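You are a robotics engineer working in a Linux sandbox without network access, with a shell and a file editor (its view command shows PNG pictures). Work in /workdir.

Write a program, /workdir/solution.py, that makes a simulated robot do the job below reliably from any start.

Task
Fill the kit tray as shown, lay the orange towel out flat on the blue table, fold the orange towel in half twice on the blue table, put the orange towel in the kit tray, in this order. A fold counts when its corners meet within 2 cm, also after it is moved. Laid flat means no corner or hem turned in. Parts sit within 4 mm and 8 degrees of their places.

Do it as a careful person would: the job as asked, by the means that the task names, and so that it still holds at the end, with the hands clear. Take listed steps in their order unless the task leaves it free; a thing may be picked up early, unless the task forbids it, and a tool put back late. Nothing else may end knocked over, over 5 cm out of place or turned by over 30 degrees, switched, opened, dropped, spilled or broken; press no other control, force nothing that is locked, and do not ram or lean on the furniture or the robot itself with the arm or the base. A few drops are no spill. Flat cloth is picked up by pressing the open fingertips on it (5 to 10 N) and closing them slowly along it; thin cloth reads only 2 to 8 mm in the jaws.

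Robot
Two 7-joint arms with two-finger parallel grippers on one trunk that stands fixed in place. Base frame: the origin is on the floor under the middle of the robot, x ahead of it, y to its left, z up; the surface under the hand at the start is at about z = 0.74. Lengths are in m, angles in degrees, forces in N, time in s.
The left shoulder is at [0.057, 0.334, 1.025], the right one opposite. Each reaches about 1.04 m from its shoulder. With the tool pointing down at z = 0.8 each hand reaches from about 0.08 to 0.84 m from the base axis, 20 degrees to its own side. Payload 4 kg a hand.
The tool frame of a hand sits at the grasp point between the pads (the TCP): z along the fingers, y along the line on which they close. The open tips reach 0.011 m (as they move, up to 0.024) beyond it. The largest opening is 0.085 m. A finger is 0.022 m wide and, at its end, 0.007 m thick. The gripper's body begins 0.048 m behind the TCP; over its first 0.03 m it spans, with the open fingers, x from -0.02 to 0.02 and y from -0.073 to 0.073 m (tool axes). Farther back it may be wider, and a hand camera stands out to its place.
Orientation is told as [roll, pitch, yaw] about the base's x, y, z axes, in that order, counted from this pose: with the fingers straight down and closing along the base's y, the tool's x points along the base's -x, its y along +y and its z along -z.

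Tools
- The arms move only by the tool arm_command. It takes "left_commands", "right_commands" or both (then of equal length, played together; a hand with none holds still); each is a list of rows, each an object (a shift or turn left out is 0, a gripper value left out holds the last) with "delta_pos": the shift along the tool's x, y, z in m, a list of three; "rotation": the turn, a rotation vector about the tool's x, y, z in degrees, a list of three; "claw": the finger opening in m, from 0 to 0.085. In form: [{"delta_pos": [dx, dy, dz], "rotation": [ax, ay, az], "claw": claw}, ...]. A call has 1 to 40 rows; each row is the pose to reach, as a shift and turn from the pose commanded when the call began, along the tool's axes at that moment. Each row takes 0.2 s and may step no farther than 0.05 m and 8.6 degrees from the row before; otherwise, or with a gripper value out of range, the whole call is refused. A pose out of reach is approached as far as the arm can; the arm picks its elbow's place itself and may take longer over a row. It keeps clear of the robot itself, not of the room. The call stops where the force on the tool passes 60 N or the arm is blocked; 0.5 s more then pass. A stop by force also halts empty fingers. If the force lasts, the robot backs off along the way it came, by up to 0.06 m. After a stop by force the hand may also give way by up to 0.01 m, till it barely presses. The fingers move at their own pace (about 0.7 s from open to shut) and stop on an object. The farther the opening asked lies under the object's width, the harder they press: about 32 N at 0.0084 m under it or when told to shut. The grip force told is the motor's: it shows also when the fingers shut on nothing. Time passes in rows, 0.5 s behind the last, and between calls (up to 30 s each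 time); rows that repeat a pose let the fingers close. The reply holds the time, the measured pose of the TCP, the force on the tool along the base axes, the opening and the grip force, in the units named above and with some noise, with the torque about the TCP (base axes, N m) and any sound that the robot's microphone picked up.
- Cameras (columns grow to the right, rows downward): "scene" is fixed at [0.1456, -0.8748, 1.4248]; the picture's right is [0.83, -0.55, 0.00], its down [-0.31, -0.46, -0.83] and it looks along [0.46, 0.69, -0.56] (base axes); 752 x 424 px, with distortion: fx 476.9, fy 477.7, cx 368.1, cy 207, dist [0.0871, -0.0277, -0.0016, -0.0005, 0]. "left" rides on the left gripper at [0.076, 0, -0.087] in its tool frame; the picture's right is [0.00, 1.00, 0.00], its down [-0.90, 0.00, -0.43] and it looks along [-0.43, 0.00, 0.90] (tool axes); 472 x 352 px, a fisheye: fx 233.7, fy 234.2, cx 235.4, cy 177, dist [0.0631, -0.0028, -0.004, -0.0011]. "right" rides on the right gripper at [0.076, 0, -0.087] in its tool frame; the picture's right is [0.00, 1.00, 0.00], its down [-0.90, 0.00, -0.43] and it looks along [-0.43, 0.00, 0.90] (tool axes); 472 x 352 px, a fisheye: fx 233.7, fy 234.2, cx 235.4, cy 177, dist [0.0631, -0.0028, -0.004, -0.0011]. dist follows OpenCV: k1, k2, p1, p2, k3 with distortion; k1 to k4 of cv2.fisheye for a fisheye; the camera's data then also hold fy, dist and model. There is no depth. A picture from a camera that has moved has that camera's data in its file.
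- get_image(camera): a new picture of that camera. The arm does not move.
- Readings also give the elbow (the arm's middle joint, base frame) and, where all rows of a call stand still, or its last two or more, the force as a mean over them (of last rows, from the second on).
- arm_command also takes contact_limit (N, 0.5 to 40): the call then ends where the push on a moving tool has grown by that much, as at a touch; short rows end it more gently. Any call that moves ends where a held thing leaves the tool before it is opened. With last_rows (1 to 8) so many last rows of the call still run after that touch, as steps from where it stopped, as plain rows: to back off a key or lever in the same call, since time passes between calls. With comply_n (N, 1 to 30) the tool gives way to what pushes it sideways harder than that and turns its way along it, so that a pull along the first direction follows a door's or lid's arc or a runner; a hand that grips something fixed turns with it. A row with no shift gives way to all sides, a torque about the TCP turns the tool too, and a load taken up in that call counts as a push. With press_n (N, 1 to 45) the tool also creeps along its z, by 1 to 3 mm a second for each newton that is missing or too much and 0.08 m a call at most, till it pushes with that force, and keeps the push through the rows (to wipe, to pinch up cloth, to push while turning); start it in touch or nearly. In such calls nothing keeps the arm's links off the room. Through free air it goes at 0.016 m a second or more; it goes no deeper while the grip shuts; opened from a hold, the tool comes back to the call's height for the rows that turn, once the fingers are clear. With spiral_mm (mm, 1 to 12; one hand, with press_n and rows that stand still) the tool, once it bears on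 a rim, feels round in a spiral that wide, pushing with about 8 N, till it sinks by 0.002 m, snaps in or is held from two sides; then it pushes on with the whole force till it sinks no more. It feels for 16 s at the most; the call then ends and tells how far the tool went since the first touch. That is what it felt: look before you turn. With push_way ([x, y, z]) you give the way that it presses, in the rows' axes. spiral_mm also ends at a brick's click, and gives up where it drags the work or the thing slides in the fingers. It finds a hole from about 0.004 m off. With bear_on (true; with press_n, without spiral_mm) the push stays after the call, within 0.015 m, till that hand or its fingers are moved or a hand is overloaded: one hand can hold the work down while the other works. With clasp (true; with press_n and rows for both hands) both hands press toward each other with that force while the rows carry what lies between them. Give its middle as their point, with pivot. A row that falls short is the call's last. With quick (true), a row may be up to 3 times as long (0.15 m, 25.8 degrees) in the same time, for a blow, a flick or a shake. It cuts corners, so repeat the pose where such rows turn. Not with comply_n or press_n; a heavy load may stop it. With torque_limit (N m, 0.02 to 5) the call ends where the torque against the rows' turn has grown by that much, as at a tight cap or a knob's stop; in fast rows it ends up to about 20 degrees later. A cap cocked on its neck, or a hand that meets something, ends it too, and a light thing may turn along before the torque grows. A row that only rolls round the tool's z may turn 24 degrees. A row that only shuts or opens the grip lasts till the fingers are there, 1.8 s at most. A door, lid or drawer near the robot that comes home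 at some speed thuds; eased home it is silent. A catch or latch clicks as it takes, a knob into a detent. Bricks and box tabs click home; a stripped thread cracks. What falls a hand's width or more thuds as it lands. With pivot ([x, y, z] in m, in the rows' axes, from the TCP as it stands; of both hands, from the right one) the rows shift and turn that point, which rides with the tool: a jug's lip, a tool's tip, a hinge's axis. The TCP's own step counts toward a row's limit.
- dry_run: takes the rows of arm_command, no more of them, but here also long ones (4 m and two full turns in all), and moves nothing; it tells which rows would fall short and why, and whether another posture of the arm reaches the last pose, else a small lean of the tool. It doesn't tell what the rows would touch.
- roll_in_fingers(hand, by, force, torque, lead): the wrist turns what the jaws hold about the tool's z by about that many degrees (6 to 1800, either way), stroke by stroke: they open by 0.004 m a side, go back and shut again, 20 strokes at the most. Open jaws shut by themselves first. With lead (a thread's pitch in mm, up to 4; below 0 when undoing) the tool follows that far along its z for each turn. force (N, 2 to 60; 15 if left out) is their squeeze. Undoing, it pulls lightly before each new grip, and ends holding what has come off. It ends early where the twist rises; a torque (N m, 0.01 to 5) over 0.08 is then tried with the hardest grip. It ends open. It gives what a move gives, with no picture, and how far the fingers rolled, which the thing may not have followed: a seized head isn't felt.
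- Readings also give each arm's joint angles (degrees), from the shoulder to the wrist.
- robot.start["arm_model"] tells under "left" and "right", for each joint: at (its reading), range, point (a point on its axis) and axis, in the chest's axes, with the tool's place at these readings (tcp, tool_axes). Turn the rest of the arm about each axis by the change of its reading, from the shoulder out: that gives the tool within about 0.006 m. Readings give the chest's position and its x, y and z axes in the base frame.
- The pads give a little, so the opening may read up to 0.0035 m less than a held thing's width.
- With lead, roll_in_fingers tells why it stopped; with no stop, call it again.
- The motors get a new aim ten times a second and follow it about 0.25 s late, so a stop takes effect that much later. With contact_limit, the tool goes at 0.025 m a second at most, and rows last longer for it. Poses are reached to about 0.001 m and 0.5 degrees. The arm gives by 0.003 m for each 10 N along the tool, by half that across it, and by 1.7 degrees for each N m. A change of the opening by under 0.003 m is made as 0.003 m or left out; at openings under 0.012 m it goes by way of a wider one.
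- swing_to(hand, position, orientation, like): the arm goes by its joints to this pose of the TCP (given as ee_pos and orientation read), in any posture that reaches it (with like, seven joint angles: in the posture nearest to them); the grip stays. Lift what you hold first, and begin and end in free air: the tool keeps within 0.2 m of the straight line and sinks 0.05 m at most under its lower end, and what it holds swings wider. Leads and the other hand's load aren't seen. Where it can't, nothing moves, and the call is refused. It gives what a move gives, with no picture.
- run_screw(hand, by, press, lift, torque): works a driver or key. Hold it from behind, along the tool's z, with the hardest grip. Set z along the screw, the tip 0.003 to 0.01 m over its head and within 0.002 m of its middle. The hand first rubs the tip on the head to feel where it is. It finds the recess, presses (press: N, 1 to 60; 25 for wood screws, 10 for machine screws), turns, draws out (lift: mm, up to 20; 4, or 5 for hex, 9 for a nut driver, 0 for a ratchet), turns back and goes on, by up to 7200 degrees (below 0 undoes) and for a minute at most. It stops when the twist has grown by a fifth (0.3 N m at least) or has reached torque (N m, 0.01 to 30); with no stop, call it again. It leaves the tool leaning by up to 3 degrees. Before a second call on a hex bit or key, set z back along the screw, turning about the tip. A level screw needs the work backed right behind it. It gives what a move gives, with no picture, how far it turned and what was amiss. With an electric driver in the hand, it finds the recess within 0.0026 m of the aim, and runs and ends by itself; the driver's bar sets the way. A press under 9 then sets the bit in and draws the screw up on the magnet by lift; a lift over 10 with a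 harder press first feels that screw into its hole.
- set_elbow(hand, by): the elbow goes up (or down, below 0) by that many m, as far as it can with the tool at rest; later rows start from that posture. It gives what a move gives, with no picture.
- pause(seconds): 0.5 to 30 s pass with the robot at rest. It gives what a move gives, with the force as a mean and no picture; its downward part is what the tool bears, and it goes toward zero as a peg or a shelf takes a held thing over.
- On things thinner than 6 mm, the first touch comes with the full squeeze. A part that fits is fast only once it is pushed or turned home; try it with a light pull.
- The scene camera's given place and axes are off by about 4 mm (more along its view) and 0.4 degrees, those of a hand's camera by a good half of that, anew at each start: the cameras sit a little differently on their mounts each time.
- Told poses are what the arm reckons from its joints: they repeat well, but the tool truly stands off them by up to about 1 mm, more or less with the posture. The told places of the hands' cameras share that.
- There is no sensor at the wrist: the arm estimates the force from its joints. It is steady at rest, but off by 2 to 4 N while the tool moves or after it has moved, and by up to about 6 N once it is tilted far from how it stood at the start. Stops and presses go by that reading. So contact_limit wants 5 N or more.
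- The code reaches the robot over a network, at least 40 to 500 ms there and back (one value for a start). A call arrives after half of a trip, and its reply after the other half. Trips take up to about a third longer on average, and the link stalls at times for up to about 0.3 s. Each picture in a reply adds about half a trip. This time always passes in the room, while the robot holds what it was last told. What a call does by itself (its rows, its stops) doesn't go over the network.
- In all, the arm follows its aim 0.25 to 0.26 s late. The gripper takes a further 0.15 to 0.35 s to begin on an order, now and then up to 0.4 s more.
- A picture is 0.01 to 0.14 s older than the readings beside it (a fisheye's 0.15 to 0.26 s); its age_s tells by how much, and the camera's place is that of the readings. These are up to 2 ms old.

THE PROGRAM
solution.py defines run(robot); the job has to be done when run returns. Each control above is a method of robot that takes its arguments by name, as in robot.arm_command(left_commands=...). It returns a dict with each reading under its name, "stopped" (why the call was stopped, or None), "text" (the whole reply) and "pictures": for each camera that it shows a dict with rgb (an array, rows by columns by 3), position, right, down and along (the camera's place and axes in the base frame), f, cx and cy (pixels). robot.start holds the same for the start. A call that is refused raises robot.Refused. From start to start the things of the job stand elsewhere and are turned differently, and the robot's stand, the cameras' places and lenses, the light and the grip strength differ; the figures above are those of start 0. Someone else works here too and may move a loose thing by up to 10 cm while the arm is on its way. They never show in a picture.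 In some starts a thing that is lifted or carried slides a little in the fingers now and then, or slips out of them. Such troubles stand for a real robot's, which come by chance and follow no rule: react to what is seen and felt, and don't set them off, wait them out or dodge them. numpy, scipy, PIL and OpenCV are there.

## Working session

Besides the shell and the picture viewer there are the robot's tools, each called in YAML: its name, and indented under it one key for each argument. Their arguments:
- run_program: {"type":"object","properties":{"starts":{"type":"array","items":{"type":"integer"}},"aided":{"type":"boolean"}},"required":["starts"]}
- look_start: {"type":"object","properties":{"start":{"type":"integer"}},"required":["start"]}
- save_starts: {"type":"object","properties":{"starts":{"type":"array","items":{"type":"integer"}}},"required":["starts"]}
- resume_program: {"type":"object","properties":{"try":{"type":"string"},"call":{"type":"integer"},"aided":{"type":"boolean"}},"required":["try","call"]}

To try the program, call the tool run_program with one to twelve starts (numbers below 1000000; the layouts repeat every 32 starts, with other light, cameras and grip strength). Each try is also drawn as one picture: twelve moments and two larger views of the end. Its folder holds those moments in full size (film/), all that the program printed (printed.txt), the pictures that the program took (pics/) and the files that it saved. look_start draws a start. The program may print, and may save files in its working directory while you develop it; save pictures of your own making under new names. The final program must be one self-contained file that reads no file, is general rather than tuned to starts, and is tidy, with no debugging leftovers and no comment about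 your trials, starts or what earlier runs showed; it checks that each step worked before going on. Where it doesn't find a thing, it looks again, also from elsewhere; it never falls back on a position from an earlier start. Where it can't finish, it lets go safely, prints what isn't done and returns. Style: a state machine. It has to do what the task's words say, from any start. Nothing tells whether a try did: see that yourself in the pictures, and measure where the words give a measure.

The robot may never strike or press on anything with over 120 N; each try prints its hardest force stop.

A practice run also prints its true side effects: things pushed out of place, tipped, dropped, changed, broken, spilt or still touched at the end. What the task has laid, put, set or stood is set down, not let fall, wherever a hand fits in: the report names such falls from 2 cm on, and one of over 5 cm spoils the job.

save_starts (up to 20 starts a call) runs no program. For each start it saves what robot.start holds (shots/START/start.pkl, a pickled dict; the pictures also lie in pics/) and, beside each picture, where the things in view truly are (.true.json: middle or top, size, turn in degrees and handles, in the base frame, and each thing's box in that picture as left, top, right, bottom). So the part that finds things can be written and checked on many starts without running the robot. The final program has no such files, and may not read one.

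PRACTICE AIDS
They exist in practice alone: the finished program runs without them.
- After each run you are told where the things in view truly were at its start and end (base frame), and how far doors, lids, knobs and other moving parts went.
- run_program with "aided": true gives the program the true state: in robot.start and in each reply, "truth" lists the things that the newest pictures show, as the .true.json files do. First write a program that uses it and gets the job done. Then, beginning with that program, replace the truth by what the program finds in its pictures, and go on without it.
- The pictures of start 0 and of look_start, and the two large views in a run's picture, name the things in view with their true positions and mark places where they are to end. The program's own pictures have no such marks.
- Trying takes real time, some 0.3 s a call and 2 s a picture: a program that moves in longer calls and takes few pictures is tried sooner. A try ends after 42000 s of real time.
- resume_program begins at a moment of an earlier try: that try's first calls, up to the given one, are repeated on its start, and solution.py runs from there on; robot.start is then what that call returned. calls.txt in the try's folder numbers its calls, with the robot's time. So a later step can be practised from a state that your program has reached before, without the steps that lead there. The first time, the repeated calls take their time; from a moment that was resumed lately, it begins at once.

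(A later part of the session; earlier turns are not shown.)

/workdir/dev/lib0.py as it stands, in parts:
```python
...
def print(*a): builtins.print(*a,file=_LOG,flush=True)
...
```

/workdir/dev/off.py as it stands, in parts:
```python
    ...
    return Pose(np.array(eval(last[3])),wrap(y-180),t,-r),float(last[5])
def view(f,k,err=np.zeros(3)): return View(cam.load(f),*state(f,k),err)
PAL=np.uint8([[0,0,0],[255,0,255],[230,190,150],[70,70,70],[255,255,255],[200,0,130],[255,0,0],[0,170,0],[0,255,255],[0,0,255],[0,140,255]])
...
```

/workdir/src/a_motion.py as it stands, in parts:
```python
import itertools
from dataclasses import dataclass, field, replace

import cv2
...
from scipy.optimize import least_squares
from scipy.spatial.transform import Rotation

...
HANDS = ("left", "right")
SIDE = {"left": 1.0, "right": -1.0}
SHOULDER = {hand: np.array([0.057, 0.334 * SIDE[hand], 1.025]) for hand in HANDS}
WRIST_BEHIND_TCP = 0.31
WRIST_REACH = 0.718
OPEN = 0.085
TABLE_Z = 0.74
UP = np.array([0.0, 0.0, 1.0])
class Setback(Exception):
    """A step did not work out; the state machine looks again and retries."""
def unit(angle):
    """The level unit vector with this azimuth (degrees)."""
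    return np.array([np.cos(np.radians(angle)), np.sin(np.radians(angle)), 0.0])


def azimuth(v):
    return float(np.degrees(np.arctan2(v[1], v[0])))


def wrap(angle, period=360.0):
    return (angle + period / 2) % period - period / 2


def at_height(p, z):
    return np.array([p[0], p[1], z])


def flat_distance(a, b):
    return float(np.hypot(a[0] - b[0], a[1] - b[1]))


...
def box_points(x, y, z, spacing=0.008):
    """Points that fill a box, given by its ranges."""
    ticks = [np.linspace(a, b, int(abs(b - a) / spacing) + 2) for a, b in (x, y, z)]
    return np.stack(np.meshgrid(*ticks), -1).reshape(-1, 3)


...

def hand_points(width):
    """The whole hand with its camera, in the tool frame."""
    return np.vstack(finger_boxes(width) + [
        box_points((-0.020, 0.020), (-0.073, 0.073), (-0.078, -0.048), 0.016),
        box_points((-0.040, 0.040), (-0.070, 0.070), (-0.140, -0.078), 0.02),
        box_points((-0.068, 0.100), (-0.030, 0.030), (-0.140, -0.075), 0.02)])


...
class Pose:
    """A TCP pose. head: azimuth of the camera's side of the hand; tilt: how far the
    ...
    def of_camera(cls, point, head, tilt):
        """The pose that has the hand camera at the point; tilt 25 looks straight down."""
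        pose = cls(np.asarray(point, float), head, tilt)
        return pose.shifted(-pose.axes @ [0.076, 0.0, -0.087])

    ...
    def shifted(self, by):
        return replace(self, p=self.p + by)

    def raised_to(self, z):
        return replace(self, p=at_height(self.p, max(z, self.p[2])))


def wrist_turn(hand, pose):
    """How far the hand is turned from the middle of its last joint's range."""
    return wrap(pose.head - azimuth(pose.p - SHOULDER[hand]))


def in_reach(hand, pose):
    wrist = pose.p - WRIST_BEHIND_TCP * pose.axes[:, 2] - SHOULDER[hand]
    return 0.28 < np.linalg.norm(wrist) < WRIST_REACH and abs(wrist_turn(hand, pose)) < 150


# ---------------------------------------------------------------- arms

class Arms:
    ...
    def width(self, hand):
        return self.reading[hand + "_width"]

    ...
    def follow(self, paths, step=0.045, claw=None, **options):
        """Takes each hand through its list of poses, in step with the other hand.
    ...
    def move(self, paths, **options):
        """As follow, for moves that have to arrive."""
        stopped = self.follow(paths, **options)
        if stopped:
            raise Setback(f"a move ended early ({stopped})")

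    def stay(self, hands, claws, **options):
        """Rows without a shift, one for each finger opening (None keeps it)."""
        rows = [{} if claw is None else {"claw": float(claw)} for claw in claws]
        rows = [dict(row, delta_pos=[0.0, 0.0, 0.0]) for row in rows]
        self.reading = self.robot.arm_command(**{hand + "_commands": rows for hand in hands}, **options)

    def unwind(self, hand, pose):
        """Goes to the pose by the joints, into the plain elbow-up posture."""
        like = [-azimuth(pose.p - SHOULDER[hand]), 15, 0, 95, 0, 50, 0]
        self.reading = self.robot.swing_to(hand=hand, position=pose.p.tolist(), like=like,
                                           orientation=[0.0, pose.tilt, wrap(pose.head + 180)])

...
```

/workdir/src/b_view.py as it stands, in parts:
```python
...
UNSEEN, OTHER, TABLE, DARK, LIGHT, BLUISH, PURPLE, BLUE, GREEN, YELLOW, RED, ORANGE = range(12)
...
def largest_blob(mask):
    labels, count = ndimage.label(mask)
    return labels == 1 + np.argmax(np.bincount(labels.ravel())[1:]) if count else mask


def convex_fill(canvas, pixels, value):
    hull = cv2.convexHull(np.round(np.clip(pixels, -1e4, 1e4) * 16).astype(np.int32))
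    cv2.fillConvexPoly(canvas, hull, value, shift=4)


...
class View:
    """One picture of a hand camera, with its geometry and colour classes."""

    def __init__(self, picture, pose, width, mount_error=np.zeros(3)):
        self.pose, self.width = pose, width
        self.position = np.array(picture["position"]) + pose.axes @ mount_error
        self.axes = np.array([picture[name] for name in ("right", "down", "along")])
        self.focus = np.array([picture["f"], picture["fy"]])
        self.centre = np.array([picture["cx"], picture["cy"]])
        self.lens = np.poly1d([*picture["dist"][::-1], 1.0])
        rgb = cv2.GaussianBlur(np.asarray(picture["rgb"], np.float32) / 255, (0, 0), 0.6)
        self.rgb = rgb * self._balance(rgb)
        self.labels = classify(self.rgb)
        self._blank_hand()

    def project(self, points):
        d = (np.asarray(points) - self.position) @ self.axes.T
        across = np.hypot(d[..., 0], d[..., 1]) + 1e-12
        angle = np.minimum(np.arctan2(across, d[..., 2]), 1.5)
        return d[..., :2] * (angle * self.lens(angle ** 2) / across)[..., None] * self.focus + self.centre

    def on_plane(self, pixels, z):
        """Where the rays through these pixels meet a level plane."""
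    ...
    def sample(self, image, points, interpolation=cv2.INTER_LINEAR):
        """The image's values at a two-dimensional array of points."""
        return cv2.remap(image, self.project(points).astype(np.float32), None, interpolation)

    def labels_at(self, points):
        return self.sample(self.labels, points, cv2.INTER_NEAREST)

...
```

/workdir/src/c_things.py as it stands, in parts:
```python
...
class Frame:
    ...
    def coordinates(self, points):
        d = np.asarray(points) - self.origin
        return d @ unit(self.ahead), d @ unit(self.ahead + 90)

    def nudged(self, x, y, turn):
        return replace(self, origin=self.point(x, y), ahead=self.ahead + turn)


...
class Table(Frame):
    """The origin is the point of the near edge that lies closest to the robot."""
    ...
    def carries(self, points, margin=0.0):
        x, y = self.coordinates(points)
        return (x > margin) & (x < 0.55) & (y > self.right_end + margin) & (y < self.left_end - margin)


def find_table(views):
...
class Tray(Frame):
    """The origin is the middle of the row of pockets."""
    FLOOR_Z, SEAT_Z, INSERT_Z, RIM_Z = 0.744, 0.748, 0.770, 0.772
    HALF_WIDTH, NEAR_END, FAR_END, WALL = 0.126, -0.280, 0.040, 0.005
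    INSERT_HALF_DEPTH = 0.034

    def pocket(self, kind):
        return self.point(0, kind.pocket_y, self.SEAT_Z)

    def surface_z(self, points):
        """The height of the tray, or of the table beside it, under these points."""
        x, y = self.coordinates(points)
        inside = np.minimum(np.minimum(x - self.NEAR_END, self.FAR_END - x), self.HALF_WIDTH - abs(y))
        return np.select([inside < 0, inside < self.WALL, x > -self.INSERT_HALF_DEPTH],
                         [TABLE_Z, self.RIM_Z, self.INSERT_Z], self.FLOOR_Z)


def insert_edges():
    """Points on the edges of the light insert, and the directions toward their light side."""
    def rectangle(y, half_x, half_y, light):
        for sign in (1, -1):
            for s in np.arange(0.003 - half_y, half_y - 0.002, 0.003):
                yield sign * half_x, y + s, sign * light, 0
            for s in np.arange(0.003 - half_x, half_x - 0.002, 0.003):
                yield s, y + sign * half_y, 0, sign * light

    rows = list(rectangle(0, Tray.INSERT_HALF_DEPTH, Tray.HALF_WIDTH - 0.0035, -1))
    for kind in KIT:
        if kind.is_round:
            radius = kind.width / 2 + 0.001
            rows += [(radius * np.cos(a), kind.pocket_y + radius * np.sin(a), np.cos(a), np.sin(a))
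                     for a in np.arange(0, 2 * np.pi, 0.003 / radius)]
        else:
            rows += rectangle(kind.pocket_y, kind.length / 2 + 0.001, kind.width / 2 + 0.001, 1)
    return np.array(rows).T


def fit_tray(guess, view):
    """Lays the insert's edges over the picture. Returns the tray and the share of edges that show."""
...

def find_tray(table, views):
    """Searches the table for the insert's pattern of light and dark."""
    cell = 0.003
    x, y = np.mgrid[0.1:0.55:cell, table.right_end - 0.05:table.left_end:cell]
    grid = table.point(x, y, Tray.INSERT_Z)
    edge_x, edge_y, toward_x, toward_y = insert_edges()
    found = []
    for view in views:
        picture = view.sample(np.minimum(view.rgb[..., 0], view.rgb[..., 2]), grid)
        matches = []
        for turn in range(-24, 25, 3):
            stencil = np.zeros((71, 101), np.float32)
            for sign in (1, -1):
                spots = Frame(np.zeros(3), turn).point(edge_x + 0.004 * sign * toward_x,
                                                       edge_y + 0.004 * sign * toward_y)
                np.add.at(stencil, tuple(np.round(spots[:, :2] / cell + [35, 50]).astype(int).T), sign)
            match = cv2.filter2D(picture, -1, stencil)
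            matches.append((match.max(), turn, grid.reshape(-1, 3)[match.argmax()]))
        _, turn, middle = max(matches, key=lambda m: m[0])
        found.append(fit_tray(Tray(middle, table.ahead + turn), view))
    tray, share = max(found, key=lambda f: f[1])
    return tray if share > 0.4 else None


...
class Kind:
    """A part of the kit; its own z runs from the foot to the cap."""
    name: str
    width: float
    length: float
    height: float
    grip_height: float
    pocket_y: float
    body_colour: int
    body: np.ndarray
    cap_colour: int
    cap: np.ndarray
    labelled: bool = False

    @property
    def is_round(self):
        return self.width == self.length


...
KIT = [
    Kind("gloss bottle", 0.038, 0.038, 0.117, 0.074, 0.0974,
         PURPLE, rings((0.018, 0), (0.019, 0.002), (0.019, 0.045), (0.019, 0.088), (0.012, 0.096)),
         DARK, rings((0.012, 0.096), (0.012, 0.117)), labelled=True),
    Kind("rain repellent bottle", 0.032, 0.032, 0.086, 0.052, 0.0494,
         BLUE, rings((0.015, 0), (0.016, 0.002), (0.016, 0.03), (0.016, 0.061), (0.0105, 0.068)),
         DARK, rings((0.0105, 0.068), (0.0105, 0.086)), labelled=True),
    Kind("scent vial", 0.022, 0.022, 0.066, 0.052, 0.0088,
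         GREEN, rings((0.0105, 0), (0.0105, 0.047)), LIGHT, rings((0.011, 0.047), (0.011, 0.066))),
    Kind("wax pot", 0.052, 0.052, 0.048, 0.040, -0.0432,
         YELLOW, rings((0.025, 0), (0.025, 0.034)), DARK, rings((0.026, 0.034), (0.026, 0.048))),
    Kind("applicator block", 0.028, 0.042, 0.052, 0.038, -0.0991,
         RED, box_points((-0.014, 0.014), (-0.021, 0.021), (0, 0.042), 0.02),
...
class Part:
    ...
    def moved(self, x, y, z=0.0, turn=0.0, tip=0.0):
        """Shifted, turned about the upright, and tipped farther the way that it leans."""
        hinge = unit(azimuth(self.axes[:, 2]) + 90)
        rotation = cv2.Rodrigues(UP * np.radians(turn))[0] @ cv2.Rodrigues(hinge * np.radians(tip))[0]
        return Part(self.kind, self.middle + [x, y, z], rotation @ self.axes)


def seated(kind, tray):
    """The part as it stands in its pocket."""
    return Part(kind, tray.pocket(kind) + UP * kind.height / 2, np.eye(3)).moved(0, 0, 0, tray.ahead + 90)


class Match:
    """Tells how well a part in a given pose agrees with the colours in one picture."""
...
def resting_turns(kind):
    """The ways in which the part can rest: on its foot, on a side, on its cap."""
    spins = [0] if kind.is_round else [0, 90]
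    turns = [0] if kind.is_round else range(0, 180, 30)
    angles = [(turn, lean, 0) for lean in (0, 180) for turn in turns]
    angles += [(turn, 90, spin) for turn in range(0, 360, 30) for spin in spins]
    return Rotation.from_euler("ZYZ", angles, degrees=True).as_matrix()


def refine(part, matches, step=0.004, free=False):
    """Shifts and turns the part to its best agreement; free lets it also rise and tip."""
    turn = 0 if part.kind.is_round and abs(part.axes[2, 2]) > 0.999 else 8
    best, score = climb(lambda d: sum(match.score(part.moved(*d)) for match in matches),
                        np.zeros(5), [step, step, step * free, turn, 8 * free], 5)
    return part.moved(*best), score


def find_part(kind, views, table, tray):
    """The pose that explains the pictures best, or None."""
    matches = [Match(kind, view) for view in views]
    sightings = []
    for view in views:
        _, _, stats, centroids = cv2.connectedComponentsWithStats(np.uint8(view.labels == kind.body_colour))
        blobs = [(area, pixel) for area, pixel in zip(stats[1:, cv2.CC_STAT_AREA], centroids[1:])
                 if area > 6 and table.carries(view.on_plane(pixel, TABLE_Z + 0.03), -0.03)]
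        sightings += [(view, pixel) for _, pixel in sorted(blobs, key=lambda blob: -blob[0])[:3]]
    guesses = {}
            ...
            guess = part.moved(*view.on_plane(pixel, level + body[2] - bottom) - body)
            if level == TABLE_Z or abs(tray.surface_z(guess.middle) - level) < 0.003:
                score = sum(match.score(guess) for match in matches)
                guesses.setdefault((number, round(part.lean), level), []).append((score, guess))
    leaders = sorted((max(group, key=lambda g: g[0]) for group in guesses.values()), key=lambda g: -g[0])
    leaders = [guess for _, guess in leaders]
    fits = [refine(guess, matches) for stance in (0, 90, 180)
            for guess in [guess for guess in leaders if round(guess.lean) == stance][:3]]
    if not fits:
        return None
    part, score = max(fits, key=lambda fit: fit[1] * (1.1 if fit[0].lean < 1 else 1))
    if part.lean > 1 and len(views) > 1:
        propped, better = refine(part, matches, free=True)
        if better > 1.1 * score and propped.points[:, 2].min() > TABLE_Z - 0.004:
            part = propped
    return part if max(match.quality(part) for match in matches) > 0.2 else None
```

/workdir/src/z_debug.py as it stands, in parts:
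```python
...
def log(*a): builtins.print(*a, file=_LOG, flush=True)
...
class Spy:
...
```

```bash
cd /workdir; python3 - <<'E'
s=open('src/a_motion.py').read()
s=s.replace('''(-0.140, -0.075), 0.02)])''','''(-0.140, -0.075), 0.02),
        box_points((-0.045, 0.045), (-0.045, 0.045), (-0.350, -0.140), 0.05)])''').replace("The whole hand with its camera,","The whole hand with its camera and wrist,")
s=s.replace('''def in_reach(hand, pose):
    wrist = pose.p - WRIST_BEHIND_TCP * pose.axes[:, 2] - SHOULDER[hand]
    return 0.28 < np.linalg.norm(wrist) < WRIST_REACH and abs(wrist_turn(hand, pose)) < 150
''','''def in_reach(hand, pose):
    """Whether the arm gets there with its elbow up and ahead of the shoulder."""
    wrist = pose.p - WRIST_BEHIND_TCP * pose.axes[:, 2] - SHOULDER[hand]
    return (0.28 < np.linalg.norm(wrist) < WRIST_REACH and abs(wrist_turn(hand, pose)) < 140
            and np.linalg.norm(wrist - UP * UPPER_ARM) > FOREARM + 0.03)
''').replace("WRIST_BEHIND_TCP = 0.31\n","UPPER_ARM, FOREARM, WRIST_BEHIND_TCP = 0.42, 0.314, 0.31\n")
s=s.replace('''    @property
    def axes(self):''','''    @cached_property
    def axes(self):''').replace("from dataclasses import dataclass, field, replace\n","from dataclasses import dataclass, replace\nfrom functools import cached_property, lru_cache\n")
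s=s.replace("def hand_points(width):","@lru_cache\ndef hand_points(width):")
s=s.replace('''    def unwind(self''','''    def is_twisted(self, hand):
        joints = self.reading[hand + "_joint angles"]
        return abs(joints[2]) > 60 or joints[1] < -10 or abs(joints[4]) > 100 or joints[3] < 0

    def unwind(self''')
open('src/a_motion.py','w').write(s)
s=open('src/c_things.py').read()
s=s.replace("0.074, 0.0974","0.069, 0.0974").replace("0.052, 0.0494","0.046, 0.0494").replace("0.052, 0.0088","0.046, 0.0086").replace("0.040, -0.0432","0.042, -0.0433").replace("0.038, -0.0991","0.044, -0.0993")
s=s.replace("0.126, -0.280, 0.040, 0.005","0.126, -0.282, 0.038, 0.005")
s=s.replace("def insert_edges():","@lru_cache\ndef insert_edges():")
s=s.replace('''def find_tray(table, views):''','''def calibrate(tray, views):
    """How the camera sits off on its mount (a shift and a turn, in tool axes), from
    pictures of the insert taken with the hand turned different ways."""
    x, y, toward_x, toward_y = insert_edges()
    offsets = np.linspace(-0.003, 0.003, 13)[:, None]
    sightings = []
    for view in views:
        seen, _ = fit_tray(tray, view)
        points = seen.point(x + offsets * toward_x, y + offsets * toward_y, Tray.INSERT_Z)
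        rise = np.diff(view.sample(np.ascontiguousarray(view.rgb[..., 0]), points), axis=0)
        weight = np.maximum(rise, 0) ** 2 + 1e-9
        edge = (weight * (offsets[1:] + offsets[:-1]) / 2).sum(0) / weight.sum(0)
        clear = (rise.sum(0) > 0.12) & (view.labels_at(points) != UNSEEN).all(0)
        if clear.mean() < 0.5:
            raise Setback("the tray's pockets do not show clearly")
        pixels = view.project(seen.point(x + edge * toward_x, y + edge * toward_y, Tray.INSERT_Z))
        sightings.append((view, pixels, clear))

    scale = np.array([0.002] * 3 + [0.2] * 3 + [0.02, 0.02, 5])

    def misfit(unknowns):
        mount_error, nudge = np.split(unknowns * scale, [6])
        misses = [3 * unknowns]
        for view, pixels, clear in sightings:
            a, b = tray.nudged(*nudge).coordinates(view.remounted(mount_error).on_plane(pixels, Tray.INSERT_Z))
            misses.append(1000 * ((a - x) * toward_x + (b - y) * toward_y)[clear])
        return np.concatenate(misses)

    fit = least_squares(misfit, np.zeros(9))
    if fit.fun.std() > 0.9 or abs(fit.x[:6]).max() > 4:
        raise Setback("the pictures of the tray do not agree")
    return (fit.x * scale)[:6]


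def find_tray(table, views):''')
s=s.replace('''    angles = [(turn, lean, 0) for lean in (0, 180) for turn in turns]''','''    leans = (0, 180) if kind.height < 2 * kind.width else (0,)
    angles = [(turn, lean, 0) for lean in leans for turn in turns]''')
s=s.replace('''    if not fits:
        return None
''','''    if not fits:
        return None
    if not kind.is_round:
        fits += [refine(part.moved(0, 0, 0, turn), matches) for part, _ in fits for turn in (60, 120)]
''')
open('src/c_things.py','w').write(s)
s=open('src/b_view.py').read()
s=s.replace("pose, width, mount_error=np.zeros(3)):","pose, width):").replace(" + pose.axes @ mount_error\n","\n")
s=s.replace('''    def project(self''','''    def remounted(self, mount_error):
        """The same picture, with the camera shifted and turned on its mount."""
        view = copy.copy(self)
        view.position = self.position + self.pose.axes @ mount_error[:3]
        view.axes = Rotation.from_rotvec(self.pose.axes @ mount_error[3:], degrees=True).apply(self.axes)
        return view

    def project(self''')
open('src/b_view.py','w').write(s)
E
sed -i '1s/^/import copy\n/' src/a_motion.py; sed -i 's/def view(f,k,err=np.zeros(3)): return View(cam.load(f),\*state(f,k),err)/def view(f,k): return View(cam.load(f),*state(f,k))/' dev/off.py
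cat > src/d_plan.py <<'E'

# ---------------------------------------------------------------- planning the parts' moves

class Terrain:
    """The heights of all that stands on the table."""
    CELL, CORNER, SHAPE = 0.002, np.array([-0.2, -1.0]), (450, 1000)

    def __init__(self, table, tray, parts, towel):
        self.table = table
        x, y = np.indices(self.SHAPE) * self.CELL + self.CORNER[:, None, None]
        behind = x - Table.FREE_DEPTH
        card = np.clip(2.5 * behind, 0, 0.27) * (y < table.coordinates(tray.origin)[1] + 0.29)
        carton = 0.125 * (behind > 0.07)
        covered = cv2.fillPoly(np.zeros(self.SHAPE, np.uint8), [self._cells(towel)[:, ::-1]], 1)
        depth = cv2.distanceTransform(covered, cv2.DIST_L2, 3) * self.CELL
        heap = covered * np.minimum(0.02 + 0.8 * depth, 0.08)
        heights = np.maximum(tray.surface_z(table.point(x, y)), TABLE_Z + np.max([card, carton, heap], axis=0))
        for part in parts:
            for solid in (part.place(part.kind.body), part.place(part.kind.cap)):
                shadow = np.zeros(self.SHAPE, np.uint8)
                convex_fill(shadow, self._cells(solid)[:, ::-1], 1)
                heights = np.maximum(heights, shadow * solid[:, 2].max())
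        self._swollen = {0: np.float32(heights)}

    def _cells(self, points):
        cells = (np.stack(self.table.coordinates(points), -1) - self.CORNER) / self.CELL
        return np.clip(np.round(cells), 0, np.subtract(self.SHAPE, 1)).astype(np.int32)

    def height(self, points, margin):
        """The greatest height within the margin around each point."""
        reach = round(margin / self.CELL)
        if reach not in self._swollen:
            disc = cv2.getStructuringElement(cv2.MORPH_ELLIPSE, (2 * reach + 1,) * 2)
            self._swollen[reach] = cv2.dilate(self._swollen[0], disc)
        cells = self._cells(points)
        return self._swollen[reach][cells[..., 0], cells[..., 1]]

    def overlap(self, points, margin):
        """How far the points would have to rise to be clear."""
        return (self.height(points, margin) - points[:, 2]).max()

    def awkwardness(self, hand, pose, opening):
        """The cost of lowering the hand into this pose; infinite where it can't be done."""
        if not (in_reach(hand, pose) and in_reach(hand, pose.shifted(0.1 * UP))):
            return np.inf
        points = pose.p + hand_points(opening) @ pose.axes.T
        crowding = next((cost for margin, cost in ((0.002, np.inf), (0.004, 2.0), (0.008, 1.2), (0.014, 0.5))
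                         if self.overlap(points, margin) > -0.002), 0.0)
        return crowding + abs(pose.tilt) / 40 + (wrist_turn(hand, pose) / 110) ** 2

    def free_spots(self, radius):
        spots = self.table.point(*np.mgrid[0.07:0.34:0.025, -0.9:0.9:0.025]).reshape(-1, 3)
        return spots[self.table.carries(spots, 0.06) & (self.height(spots, radius) < TABLE_Z + 0.002)]


@dataclass(frozen=True)
class Grasp:
    """A way to hold a part: the hand's pose with the part where it now is."""
    hand: str
    pose: Pose
    part: Part
    cost: float = 0.0

    @property
    def span(self):
        across_width = abs(self.part.axes[:, 0] @ self.pose.axes[:, 1]) > 0.7
        return self.part.kind.width if across_width else self.part.kind.length

    @property
    def opening(self):
        return self.span + 0.022

    def carried_to(self, pose):
        """Where the part is once the hand has gone to that pose."""
        turn = pose.axes @ self.pose.axes.T
        return Part(self.part.kind, pose.p + turn @ (self.part.middle - self.pose.p), turn @ self.part.axes)

    def pitch(self):
        """How far the part leans toward the camera; as much more tilt stands it up."""
        axis = self.part.axes[:, 2]
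        return np.degrees(np.arctan2(axis @ unit(self.pose.head), axis[2]))

    def setting_on(self, spot, head, tilt):
        """The pose that rests the part on the spot."""
        pose = Pose(self.pose.p, head, tilt)
        part = self.carried_to(pose)
        return pose.shifted(spot - at_height(part.middle, part.points[:, 2].min()))


@dataclass(frozen=True)
class Transfer:
    grasp: Grasp
    place: Pose
    cost: float
    into_pocket: bool = False


POCKET_PLAY = 0.007  # how far the fingers open among the seated parts
LEAST_TILT, MOST_TILT = -36, 66


def grasps_of(part, terrain):
    kind = part.kind
    if abs(part.lean - 90) < 75:
        heads, tilts = azimuth(part.axes[:, 2]) + np.array([0, 180]), (-35, -25, 0, 15, 30, 45, 55, 62)
    else:
        heads = azimuth(part.axes[:, 0]) + np.arange(0, 360, 15 if kind.is_round else 90)
        tilts = (0, 10, 20, 30, 40, 50, 60) if part.lean < 90 else (-35, -28, 55, 62)
    point = part.place(UP * (kind.grip_height if part.lean < 135 else kind.height - kind.grip_height))
    found = []
    for hand, head, tilt in itertools.product(HANDS, heads, tilts):
        for inset in (0.008, 0.013, 0.018):
            pose = Pose(point, wrap(head), tilt)
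            grasp = Grasp(hand, pose.shifted(-inset * pose.axes[:, 2]), part)
            cost = terrain.awkwardness(hand, grasp.pose, grasp.opening) + 200 * (inset - 0.008)
            if cost < np.inf:
                found.append(replace(grasp, cost=cost))
                break
    return sorted(found, key=lambda grasp: grasp.cost)


def cheapest(transfers):
    return min((t for t in transfers if t and t.cost < np.inf), key=lambda t: t.cost, default=None)


def unlike(grasps):
    """The cheapest of the grasps that hold the part the same way."""
    kept = {}
    for grasp in grasps:
        kept.setdefault((grasp.hand, grasp.span, round(grasp.pose.tilt + grasp.pitch())), grasp)
    return list(kept.values())


def plan_insertion(grasps, tray, terrain):
    def options(grasp):
        kind, tilt = grasp.part.kind, grasp.pose.tilt + grasp.pitch()
        squared = 0 if grasp.span == kind.width else 90
        for turn in range(0, 360, 15 if kind.is_round else 180) if LEAST_TILT < tilt < MOST_TILT else ():
            place = grasp.setting_on(tray.pocket(kind), wrap(tray.ahead + squared + turn), tilt)
            cost = terrain.awkwardness(grasp.hand, place, grasp.span + POCKET_PLAY)
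            yield Transfer(grasp, place, grasp.cost + cost, into_pocket=True)

    return cheapest(option for grasp in unlike(grasps) for option in options(grasp))


def plan_set_down(grasp, tilt, spots, terrain, turns=range(-120, 121, 30)):
    """The best way to rest the part, with the hand at this tilt, on the first spot that allows it."""
    for spot in spots if LEAST_TILT < tilt < MOST_TILT else ():
        places = [grasp.setting_on(spot, azimuth(spot - SHOULDER[grasp.hand]) + turn, tilt) for turn in turns]
        best = cheapest(Transfer(grasp, place, grasp.cost + terrain.awkwardness(grasp.hand, place, grasp.opening))
                        for place in places)
        if best:
            return best
    return None


def nearest(spots, point, count):
    return spots[np.argsort(np.linalg.norm(spots - point, axis=1))[:count]]


def plan_handover(grasps, tray, terrain):
    """Moves the part to a spot from where a hand can take it on to its pocket."""
    part = grasps[0].part
    spots = terrain.free_spots(part.kind.length / 2 + 0.035)
    stretch = [np.linalg.norm((spots - SHOULDER[hand])[:, :2], axis=1) for hand in HANDS]
    spots = spots[np.argsort(np.max(stretch, axis=0))[:24:4]]
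    options = []
    for grasp, spot in itertools.product(unlike(grasps)[:4], spots):
        for turns in [range(-120, 121, 30)] if part.kind.is_round else [(-30,), (30,), (90,)]:
            first = plan_set_down(grasp, grasp.pose.tilt + grasp.pitch(), [spot], terrain, turns)
            second = first and plan_insertion(grasps_of(grasp.carried_to(first.place), terrain), tray, terrain)
            if second:
                options.append(replace(first, cost=first.cost + second.cost))
        if len(options) >= 3:
            break
    return cheapest(options)


def plan_righting(grasps, terrain):
    """Stands a fallen part up, or else lays it so that this can be done next."""
    part = grasps[0].part
    spots = terrain.free_spots(0.06)
    handy = nearest(spots, terrain.table.point(0.12, 0.0), 12)
    choices = np.vstack([nearest(spots, part.middle, 6), handy])
    if part.lean > 135:
        return cheapest(plan_set_down(grasp, grasp.pose.tilt + by, choices, terrain)
                        for grasp in unlike(grasps) for by in (90, -90))
    standing = cheapest(plan_set_down(grasp, grasp.pose.tilt + grasp.pitch(), choices, terrain) for grasp in grasps)
    return standing or cheapest(
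        plan_set_down(grasp, grasp.pose.tilt + grasp.pitch() - 90 * np.sign(grasp.pitch()), handy, terrain,
                      (-30, 0, 30) if grasp.pitch() < 0 else (-120, 120)) for grasp in grasps)


def plan_transfer(part, tray, terrain):
    """The next move on the part's way into its pocket."""
    grasps = grasps_of(part, terrain)
    if not grasps:
        raise Setback(f"no hand gets at the {part.kind.name}")
    if part.lean > 15:
        transfer = plan_righting(grasps, terrain)
    else:
        transfer = plan_insertion(grasps, tray, terrain)
        if not transfer or transfer.cost > 3:
            handover = plan_handover(grasps, tray, terrain)
            transfer = cheapest([transfer, handover and replace(handover, cost=handover.cost + 1)])
    if not transfer:
        raise Setback(f"there is no way to move the {part.kind.name}")
    return transfer


def lowest_route(start, goal, hand, radius, terrain):
    """A way over the table that goes round things rather than over them."""
    table = terrain.table
    spots = table.point(*np.mgrid[0:0.47:0.01, -0.9:0.9:0.01])
    stretch = np.linalg.norm((spots - SHOULDER[hand])[..., :2], axis=-1)
    farthest = max(0.68, *(flat_distance(end, SHOULDER[hand]) for end in (start, goal)))
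    toll = (1 + 150 * (terrain.height(spots, radius) - TABLE_Z) + 3 * ~table.carries(spots, 0.06)
            + 10 * ~table.carries(spots, 0.025) + 100 * (stretch > farthest)).ravel()
    spots = spots.reshape(-1, 3)
    a, b = cKDTree(spots).query_pairs(0.023, output_type="ndarray").T
    roads = csr_matrix(((toll[a] + toll[b]) * np.linalg.norm(spots[a] - spots[b], axis=1), (a, b)), (len(spots),) * 2)
    first, last = (np.linalg.norm((spots - end)[:, :2], axis=1).argmin() for end in (start, goal))
    _, onward = dijkstra(roads, directed=False, indices=last, return_predecessors=True)
    route = [first]
    while route[-1] != last:
        route.append(onward[route[-1]])
    return np.vstack([at_height(start, TABLE_Z), spots[route[1:-1]], at_height(goal, TABLE_Z)])


def carry_path(grasp, start, end, terrain, clearance=0.013):
    """Poses that take the part from above one pose to above the other, close over what is below it."""
    hand, kind = grasp.hand, grasp.part.kind
    route = lowest_route(start.p, end.p, hand, kind.length / 2 + 0.02, terrain)
    travelled = np.r_[0, np.cumsum(np.linalg.norm(np.diff(route, axis=0), axis=1) + 1e-6)]
    turns = wrist_turn(hand, start), wrist_turn(hand, end)
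    count = int(max(travelled[-1] / 0.018, np.hypot(turns[1] - turns[0], end.tilt - start.tilt) / 5)) + 2
    poses, heights = [], []
    for share in np.linspace(0, 1, count):
        p = np.array([np.interp(share * travelled[-1], travelled, column) for column in route.T])
        for easing in np.linspace(1, 0, 21):
            head = azimuth(p - SHOULDER[hand]) + easing * np.interp(share, (0, 1), turns)
            pose = Pose(at_height(p, start.p[2] + 0.04), head, np.interp(share, (0, 1), (start.tilt, end.tilt)))
            if in_reach(hand, pose):
                break
        load = np.vstack([pose.p + hand_points(grasp.span) @ pose.axes.T, grasp.carried_to(pose).points])
        poses.append(pose)
        heights.append(pose.p[2] + terrain.overlap(load, 0.008) + clearance)
    heights = ndimage.maximum_filter1d(heights, 3)
    return [replace(pose, p=at_height(pose.p, z)) for pose, z in zip(poses, heights)]

E
sed -i 's/^from scipy.spatial.transform import Rotation/from scipy.sparse import csr_matrix\nfrom scipy.sparse.csgraph import dijkstra\nfrom scipy.spatial import cKDTree\nfrom scipy.spatial.transform import Rotation/' src/a_motion.py
cat > src/e_towel.py <<'E'

# ---------------------------------------------------------------- seeing the towel

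def towel_outline(table, views):
    """The outline of the towel on the table: orange in some picture, and bare in none."""
    grid = table.point(*np.mgrid[-0.02:0.5:0.002, table.right_end + 0.03:table.left_end:0.002], TABLE_Z + 0.005)
    labels = np.array([view.labels_at(grid) for view in views])
    mask = (labels == ORANGE).any(0) & ~(labels == TABLE).any(0)
    mask = largest_blob(ndimage.binary_opening(mask, iterations=2))
    if mask.sum() < 2000:
        raise Setback("the towel is not in sight")
    contours, _ = cv2.findContours(np.uint8(mask), cv2.RETR_EXTERNAL, cv2.CHAIN_APPROX_NONE)
    columns, rows = contours[0][:, 0].T
    return grid[rows, columns]

E
cat > src/f_job.py <<'E'

# ---------------------------------------------------------------- looking and travelling

TRAVEL_Z = 0.91
# Ways to look at a spot, in order of preference: the hand's tilt and the slant of the line of sight.
FROM_ABOVE = ((12, 0), (22, 10), (32, 20), (42, 30), (55, 42))
OBLIQUELY = ((-5, -27), (35, 30), (45, 38), (10, -12), (55, 45))


class Robot(Arms):
    """The arms with their cameras."""

    def __init__(self, robot):
        super().__init__(robot)
        self.mount_error = {}

    def view(self, hand):
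        picture = self.robot.get_image(camera=hand)["pictures"][hand]
        view = View(picture, self.pose(hand), np.clip(self.width(hand), 0, OPEN))
        return view.remounted(self.mount_error.get(hand, np.zeros(6)))

    @staticmethod
    def viewpoint(hand, target, height, turn=0.0, ways=FROM_ABOVE):
        """A pose for looking at the target, turned as nearly as can be by that much from the arm's line."""
        for easing, (tilt, slant) in itertools.product((1, 0.7, 0.4, 0), ways):
            head = azimuth(target - SHOULDER[hand]) + easing * turn
            camera = target + height * (UP - np.tan(np.radians(slant)) * unit(head))
            pose = Pose.of_camera(camera, head, tilt)
            if in_reach(hand, pose):
                return pose
        raise Setback(f"the {hand} hand cannot look there")

    @staticmethod
    def rest_pose(hand):
        bearing = 55 * SIDE[hand]
        return Pose(at_height(SHOULDER[hand] + 0.54 * unit(bearing), 1.04), bearing, 15)

    def travel(self, goals, claw=None):
        """Takes hands to their poses over the tops of the things on the table."""
        self.move({hand: [self.pose(hand).raised_to(TRAVEL_Z), goal.raised_to(TRAVEL_Z), goal]
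                   for hand, goal in goals.items()}, claw=claw)

    def rest(self, *hands):
        """Parks hands out to their own sides, in the plain posture."""
        away = {hand: self.rest_pose(hand) for hand in hands
                if flat_distance(self.pose(hand).p, self.rest_pose(hand).p) > 0.02}
        if away:
            self.travel(away)
        for hand in hands:
            if self.is_twisted(hand):
                self.unwind(hand, self.rest_pose(hand))

    def make_way_for(self, hand):
        self.rest(*(other for other in HANDS if other != hand))

    def look(self, poses):
        """Pictures from the given pose of each hand."""
        self.travel(poses, claw=OPEN)
        self.stay(poses, [None])
        return [self.view(hand) for hand in poses]

    def look_round(self, hand, target, height, turns, ways=FROM_ABOVE):
        self.make_way_for(hand)
        return [self.look({hand: self.viewpoint(hand, target, height, turn, ways)})[0] for turn in turns]

    def lower_until_touch(self, hand, depth, step=0.003):
        self.follow({hand: [self.pose(hand).shifted(-depth * UP)]}, step=step, contact_limit=7)


def nearer_hand(point):
    return min(HANDS, key=lambda hand: flat_distance(point, SHOULDER[hand]))


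# ---------------------------------------------------------------- the job

class Job:
    """A state machine: each state is a method that returns the next state."""

    def __init__(self, robot):
        self.robot = Robot(robot)
        self.refusal = robot.Refused
        self.table = self.tray = self.towel = self.transfer = self.held = None
        self.loose = {}  # the parts outside their pockets, as last seen
        self.filled = []
        self.setbacks = 0

    def run(self):
        state = self.get_bearings
        while state:
            log("STATE", state.__name__)
            try:
                state = state()
            except (Setback, self.refusal) as trouble:
                log("SETBACK", trouble)
                self.setbacks += 1
                state = self.recover if self.setbacks < 12 else None

    def recover(self):
        """Sets down what is held, clears the hands and starts the stage afresh."""
        robot = self.robot
        grasp, self.held = self.held, None
        if grasp and robot.width(grasp.hand) > grasp.span - 0.005:
            here = robot.pose(grasp.hand)
            terrain = self.terrain(without=grasp.part.kind)
            spots = nearest(terrain.free_spots(0.05), here.p, 30)
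            if (transfer := plan_set_down(grasp, here.tilt, spots, terrain)):
                path = carry_path(grasp, here, transfer.place, terrain, clearance=0.025)
                robot.follow({grasp.hand: path + [transfer.place.shifted(0.025 * UP)]})
            robot.lower_until_touch(grasp.hand, 0.16, step=0.005)
        if grasp:
            robot.stay([grasp.hand], [grasp.span + POCKET_PLAY, None])
        for hand in HANDS:
            robot.follow({hand: [robot.pose(hand).raised_to(TRAVEL_Z + 0.02)]})
        robot.rest(*HANDS)
        return self.survey if self.robot.mount_error else self.get_bearings

    def get_bearings(self):
        """Finds the table and the tray, and calibrates the camera that will work there."""
        robot = self.robot
        poses = {hand: Pose(np.array([0.55, 0.32 * SIDE[hand], 1.1]), 0, 20) for hand in HANDS}
        for hand in HANDS:
            robot.unwind(hand, poses[hand])
        views = robot.look(poses)
        self.table = find_table(views)
        self.tray = find_tray(self.table, views)
        if not self.tray:
            raise Setback("the tray is not in sight")
        hand = nearer_hand(self.tray.origin)
        views = robot.look_round(hand, at_height(self.tray.origin, Tray.INSERT_Z), 0.23, (-80, 0, 80))
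        robot.mount_error[hand] = calibrate(self.tray, views)
        self.see_tray([view.remounted(robot.mount_error[hand]) for view in views])
        return self.survey

    # ------------------------------------------------------------ filling the tray

    @property
    def wanted(self):
        """The next part on the card."""
        return next((kind for kind in KIT if kind not in self.filled), None)

    def terrain(self, without=None):
        parts = [seated(kind, self.tray) for kind in self.filled]
        parts += [part for kind, part in self.loose.items() if kind is not without]
        return Terrain(self.table, self.tray, parts, self.towel)

    def see_tray(self, views):
        """Follows the tray, which is light and shifts. Returns whether it was seen."""
        tray, share = max((fit_tray(self.tray, view) for view in views), key=lambda fit: fit[1])
        tray = tray if share > 0.45 else find_tray(self.table, views)
        self.tray = tray or self.tray
        check_tray(self, share)
        return tray is not None

    def survey(self):
        """Looks over the whole table."""
        robot, table = self.robot, self.table
        shift = 0.06 * np.sin(2.0 * self.setbacks)
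        targets = {"left": table.point(0.22 + shift, table.left_end - 0.18 + shift),
                   "right": self.tray.point(-0.1 + shift, 0.0)}
        views = robot.look({hand: robot.viewpoint(hand, targets[hand], 0.44) for hand in HANDS})
        farther_in = targets["left"] - 0.27 * unit(table.ahead + 90)
        views += robot.look({"left": robot.viewpoint("left", farther_in, 0.44, turn=20)})
        self.see_tray(views)
        self.towel = towel_outline(table, views)
        for kind in KIT:
            if kind not in self.filled and (part := find_part(kind, views, table, self.tray)):
                self.loose[kind] = part
                check_part(self, part, "survey")
            elif kind is self.wanted:
                raise Setback(f"the {kind.name} is not in sight")
        return self.choose_move

    def choose_move(self):
        """Looks closely at the next part and plans what to do with it."""
        kind, rough = self.wanted, self.loose[self.wanted].middle
        views = self.robot.look_round(nearer_hand(rough), at_height(rough, 0.77), 0.25, (-45, 45), OBLIQUELY)
        part = find_part(kind, views, self.table, self.tray)
        if not part:
            raise Setback(f"the {kind.name} is not where it was")
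        self.loose[kind] = part
        check_part(self, part, "close")
        self.transfer = plan_transfer(part, self.tray, self.terrain(without=kind))
        log("PLAN", self.transfer.grasp.hand, self.transfer.grasp.pose, self.transfer.place, self.transfer.cost, self.transfer.into_pocket)
        return self.pick_part

    def see_again(self, grasp, tolerance):
        """The part as the grasping hand sees it now."""
        match = Match(grasp.part.kind, self.robot.view(grasp.hand))
        part, _ = refine(grasp.part, [match], step=0.002)
        check_part(self, part, "again q%.2f" % match.quality(part))
        if match.quality(part) < 0.3 or flat_distance(part.middle, grasp.part.middle) > tolerance:
            raise Setback(f"the {part.kind.name} has moved")
        return part

    def pick_part(self):
        robot, grasp = self.robot, self.transfer.grasp
        hand = grasp.hand
        robot.make_way_for(hand)
        lift = UP * (grasp.part.points[:, 2].max() + 0.04 - grasp.pose.p[2])
        robot.travel({hand: grasp.pose.shifted(lift)}, claw=OPEN if lift[2] > 0.12 else grasp.opening)
        robot.stay([hand], [None])
        part = self.see_again(grasp, 0.012)
        turn = Rotation.from_matrix(part.axes @ grasp.part.axes.T).as_rotvec(degrees=True)[2]
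        pose = replace(grasp.pose.shifted(part.middle - grasp.part.middle), head=grasp.pose.head + turn)
        robot.move({hand: [pose.shifted(lift - 0.008 * UP), pose]}, step=0.01, contact_limit=12)
        part = self.see_again(replace(grasp, part=part), 0.008)
        pose = robot.pose(hand)
        centring = pose.axes[:, 1] * ((pose.p - part.middle) @ pose.axes[:, 1])
        self.held = Grasp(hand, pose, part.moved(*centring))
        robot.stay([hand], [grasp.span + 0.004, grasp.span - 0.010, None])
        if abs(robot.width(hand) - grasp.span + 0.001) > 0.004:
            raise Setback(f"the fingers did not close on the {part.kind.name}")
        return self.carry_part

    def check_hold(self):
        if self.robot.width(self.held.hand) < self.held.span - 0.005:
            raise Setback(f"the {self.wanted.name} has slipped out")

    def carry_part(self):
        robot, grasp, place = self.robot, self.held, self.transfer.place
        path = carry_path(grasp, grasp.pose, place, self.terrain(without=self.wanted))
        log("CARRY", len(path), np.round([p.p[2] - grasp.pose.p[2] for p in path[::3]], 3))
        robot.move({grasp.hand: path}, step=0.025)
        self.check_hold()
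        return self.insert_part if self.transfer.into_pocket else self.set_part_down

    def let_part_go(self, opening):
        robot, grasp = self.robot, self.held
        self.check_hold()
        self.loose[self.wanted] = grasp.carried_to(robot.pose(grasp.hand))
        robot.stay([grasp.hand], [opening, None])
        self.held = None
        robot.move({grasp.hand: [robot.pose(grasp.hand).raised_to(TRAVEL_Z)]}, step=0.025)

    def set_part_down(self):
        hand = self.held.hand
        self.robot.move({hand: [self.transfer.place.shifted(0.013 * UP)]}, step=0.015)
        self.robot.lower_until_touch(hand, 0.025)
        self.let_part_go(self.held.opening)
        return self.choose_move

    def insert_part(self):
        robot, grasp, place, kind = self.robot, self.held, self.transfer.place, self.wanted
        hand = grasp.hand
        depth, turn = Tray.INSERT_Z - Tray.SEAT_Z, place.head - self.tray.ahead
        for search in (5, 7, 9):
            robot.stay([hand], [None])
            before = self.tray.pocket(kind)
            self.see_tray([robot.view(hand)])
            if flat_distance(before, self.tray.pocket(kind)) > 0.015:
                raise Setback("the tray has moved")
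            place = grasp.setting_on(self.tray.pocket(kind), self.tray.ahead + turn, place.tilt)
            above = place.shifted((depth + 0.013) * UP)
            robot.move({hand: [above.raised_to(robot.pose(hand).p[2]), above]}, step=0.015)
            check_held(self)
            robot.follow({hand: [above.shifted(-0.003 * UP), place.shifted(-0.006 * UP)]}, step=0.003, contact_limit=7)
            if robot.pose(hand).p[2] > place.p[2] + depth / 2:
                self.check_hold()
                robot.stay([hand], [None, None], press_n=10, spiral_mm=search, push_way=(-UP @ place.axes).tolist())
            log("DEPTH %.1f" % (1e3 * (robot.pose(hand).p[2] - place.p[2])))
            if robot.pose(hand).p[2] < place.p[2] + depth / 2:
                self.let_part_go(grasp.span + POCKET_PLAY)
                return self.check_seat
            self.check_hold()
            robot.move({hand: [robot.pose(hand).shifted((depth + 0.006) * UP)]}, step=0.01)
        raise Setback(f"the {kind.name} does not go into its pocket")

    def check_seat(self):
        kind, hand = self.wanted, self.transfer.grasp.hand
        views = self.robot.look_round(hand, at_height(self.tray.origin, 0.79), 0.24, [0], OBLIQUELY[1:])
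        self.see_tray(views)
        quality = Match(kind, views[0]).quality(seated(kind, self.tray), Tray.INSERT_Z)
        check_part(self, seated(kind, self.tray), "SEAT q%.2f raised %.2f" % (quality, Match(kind, views[0]).quality(seated(kind, self.tray).moved(0, 0, .01), Tray.INSERT_Z)))
        if quality < 0.4:
            raise Setback(f"the {kind.name} is not in its pocket")
        self.filled.append(kind)
        del self.loose[kind]
        return self.survey if self.wanted else None


def run(robot):
    Job(Spy(robot)).run()
E
cat >> src/z_debug.py <<'E'
Pose.__repr__ = lambda s: '<%.3f %.3f %.3f h%.0f t%.0f r%.0f>' % (*s.p, s.head, s.tilt, s.roll)
def check_tray(job, share):
    t = job.robot.robot.truth.get('kit tray_top')
    if t: log('TRAY share %.2f' % share, ((job.tray.origin - t['top'] - .157 * unit(t['yaw'] + 90))[:2] * 1e3).round(1), '%.1f' % (job.tray.ahead - t['yaw'] - 90))
def check_part(job, part, tag):
    t = job.robot.robot.truth.get(part.kind.name)
    if t: log('PART', part.kind.name[:5], tag, ((part.middle - t['centre']) * 1e3).round(1), 'lean %.0f/%.0f' % (part.lean, t['tilt']), '' if part.kind.is_round else 'yaw %.0f' % wrap(azimuth(part.axes[:, 0]) - t['yaw'], 180))
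    else: log('PART', part.kind.name[:5], tag, part.middle, 'lean %.0f' % part.lean)
def check_held(job):
    if job.robot.robot.truth:
        job.robot.view(job.held.hand); check_part(job, job.held.carried_to(job.robot.pose(job.held.hand)), 'held')
E
cat > build.sh <<'E'
cat src/[a-z]_*.py > solution.py; python3 -m py_compile solution.py
E
sh build.sh
cat > /tmp/t.py <<'E'
exec(open('dev/off.py').read())
import time,re
txt=open('/tmp/all.txt').read().split('== ')[1:]
for s,b in enumerate(txt):
    th={}
    for c in ('scene','left','right'):
        for t in json.load(open(f'shots/{s}/pics/000_{c}.true.json'))['things']: th[t['name']+('_top' if 'top' in t else '')]=t
    f=th['blue table_top']['yaw']+90; c=np.array(th['blue table_top']['top']); a=c@unit(f+90)
    tb=Table(unit(f)*(c@unit(f)-.364),f,a-.64,a+.64); tr=Tray(np.array(th['kit tray_top']['top'])+.157*unit(f),f)
    loose={k:Part(k,np.array(th[k.name]['centre']),np.eye(3)).moved(0,0,0,th[k.name]['yaw']) for k in KIT if k.name in th}
    tw=np.array(th['orange towel']['corners']+th['orange towel']['own_corners']); tw=tw[cv2.convexHull(np.float32(tw[:,:2]),returnPoints=False).ravel()]
    done=[];o=[];t0=time.time()
    for k in list(loose):
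        p=loose.pop(k); T=Terrain(tb,tr,done+list(loose.values()),tw); r=k.name[0]
        for i in range(3):
            try: x=plan_transfer(p,tr,T)
            except Setback as e: r+=' FAIL'; break
            P=carry_path(x.grasp,x.grasp.pose,x.place,T); h=np.array([q.p[2] for q in P])-x.grasp.pose.p[2]
            r+=' %s%d>%d/%d'%(x.grasp.hand[0].upper(),x.place.tilt,x.place.head,h.max()*100)
            if x.into_pocket: break
            p=x.grasp.carried_to(x.place)
        done.append(seated(k,tr)); o.append(r)
    print(s,' | '.join(o),'%.0fs'%(time.time()-t0))
E
python3 /tmp/t.py
```

```text
0 g L50>-45/4 | r R40>90/6 | s R0>-75/4 | w R40>60/4 | a L0>-70/1 R0>-90/4 1s
1 g R30>0/4 | r R0>-90/6 | s L0>-52/6 R0>-75/4 | w R0>-60/4 | a R10>-90/4 2s
2 g L20>0/4 | r FAIL | s FAIL | w FAIL | a FAIL 12s
3 g R0>0/4 | r R0>75/4 | s R30>90/5 | w R20>-75/4 | a R0>-90/4 1s
4 g R40>0/4 | r R10>75/4 | s L0>-37/1 R10>75/4 | w L0>-37/1 R10>-75/4 | a L0>-7/1 R20>-90/4 3s
5 g R20>0/4 | r L0>-37/1 R10>75/4 | s R10>75/4 | w L0>-37/1 R10>60/4 | a L10>-67/1 R20>-90/4 3s
6 g R20>0/4 | r R10>60/4 | s L0>-42/1 R20>60/5 | w R10>-60/4 | a L0>-7/1 R30>-90/4 3s
7 g L40>-45/4 | r R10>90/4 | s L0>-37/1 R0>-75/4 | w R40>60/4 | a R0>-90/4 3s
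8 g R20>0/4 | r R20>90/5 | s R0>-75/4 | w R0>-60/4 | a L0>-10/1 R0>-90/4 2s
9 g R50>0/4 | r R0>75/6 | s R20>90/4 | w R0>-60/4 | a R30>-90/4 1s
10 g R30>0/4 | r L0>-37/1 R0>75/4 | s L0>-37/1 R0>-75/4 | w R0>-60/4 | a L0>-70/1 R0>-90/4 3s
11 g R10>0/4 | r L0>-37/6 R10>75/4 | s L0>-37/4 R10>75/4 | w R30>60/6 | a R20>-90/4 2s
12 g R30>0/4 | r L0>-36/1 R30>60/7 | s FAIL | w R30>45/4 | a FAIL 7s
13 g R40>0/4 | r R50>75/7 | s L0>-31/1 R20>60/5 | w R20>45/4 | a FAIL 4s
14 g R0>0/4 | r L0>-42/1 R0>75/4 | s R20>90/4 | w R40>60/4 | a R20>-90/4 2s
15 g R10>0/4 | r R40>75/6 | s L0>-37/1 R10>75/4 | w R10>-75/4 | a L0>-67/1 R20>-90/4 2s
16 g L40>-45/4 | r R40>75/6 | s L0>-37/1 R10>75/4 | w L0>-37/4 R10>60/4 | a L0>-7/1 R20>-90/4 2s
17 g R40>0/4 | r R10>60/4 | s R20>60/5 | w R10>-60/4 | a L0>-7/1 R30>-90/4 1s
18 g R0>-15/4 | r R0>-90/6 | s L0>-22/1 R0>-75/4 | w R30>60/4 | a R20>-90/4 1s
19 g R30>15/4 | r L0>-40/1 R0>75/4 | s L0>-42/1 R0>-75/4 | w R50>60/4 | a R0>-90/4 2s
20 g R20>0/4 | r R10>75/4 | s L0>-37/1 R10>60/5 | w R50>60/4 | a L0>-67/1 R30>-90/4 2s
21 g L30>-45/4 | r L20>-37/1 R0>75/6 | s L0>-37/1 R0>75/4 | w R0>-60/4 | a L0>-10/1 R0>-90/4 2s
22 g L40>-45/4 | r R0>75/4 | s L0>-37/1 R0>-75/4 | w R10>-75/4 | a R0>-90/4 2s
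23 g R40>0/4 | r R0>75/6 | s L0>-44/6 R0>-75/4 | w R0>-60/4 | a R20>-90/4 2s
24 g R10>0/6 | r L0>-37/1 R0>75/4 | s R30>90/5 | w R0>-60/4 | a L30>-10/3 R0>-90/4 2s
25 g R0>0/4 | r L0>-52/4 R0>-90/6 | s R20>90/4 | w R0>-60/4 | a R30>-90/4 2s
26 g R40>0/4 | r L0>-34/1 R30>60/7 | s FAIL | w R30>45/4 | a FAIL 7s
27 g R10>0/4 | r R30>75/4 | s L0>-37/1 R10>75/4 | w R40>60/4 | a R20>-90/4 2s
28 g R40>0/4 | r R10>90/4 | s R30>90/5 | w R0>-60/4 | a FAIL 1s
29 g R10>0/4 | r L10>-46/3 R0>-90/6 | s L0>-46/1 R0>-75/4 | w R20>-75/4 | a R10>-90/4 2s
30 g R40>0/4 | r L0>-37/5 R10>75/4 | s R10>75/4 | w R40>60/4 | a R20>-90/4 2s
31 g R10>0/4 | r R20>90/5 | s L0>-44/1 R0>-75/4 | w R0>-60/4 | a L0>-10/1 R10>-90/4 2s
```

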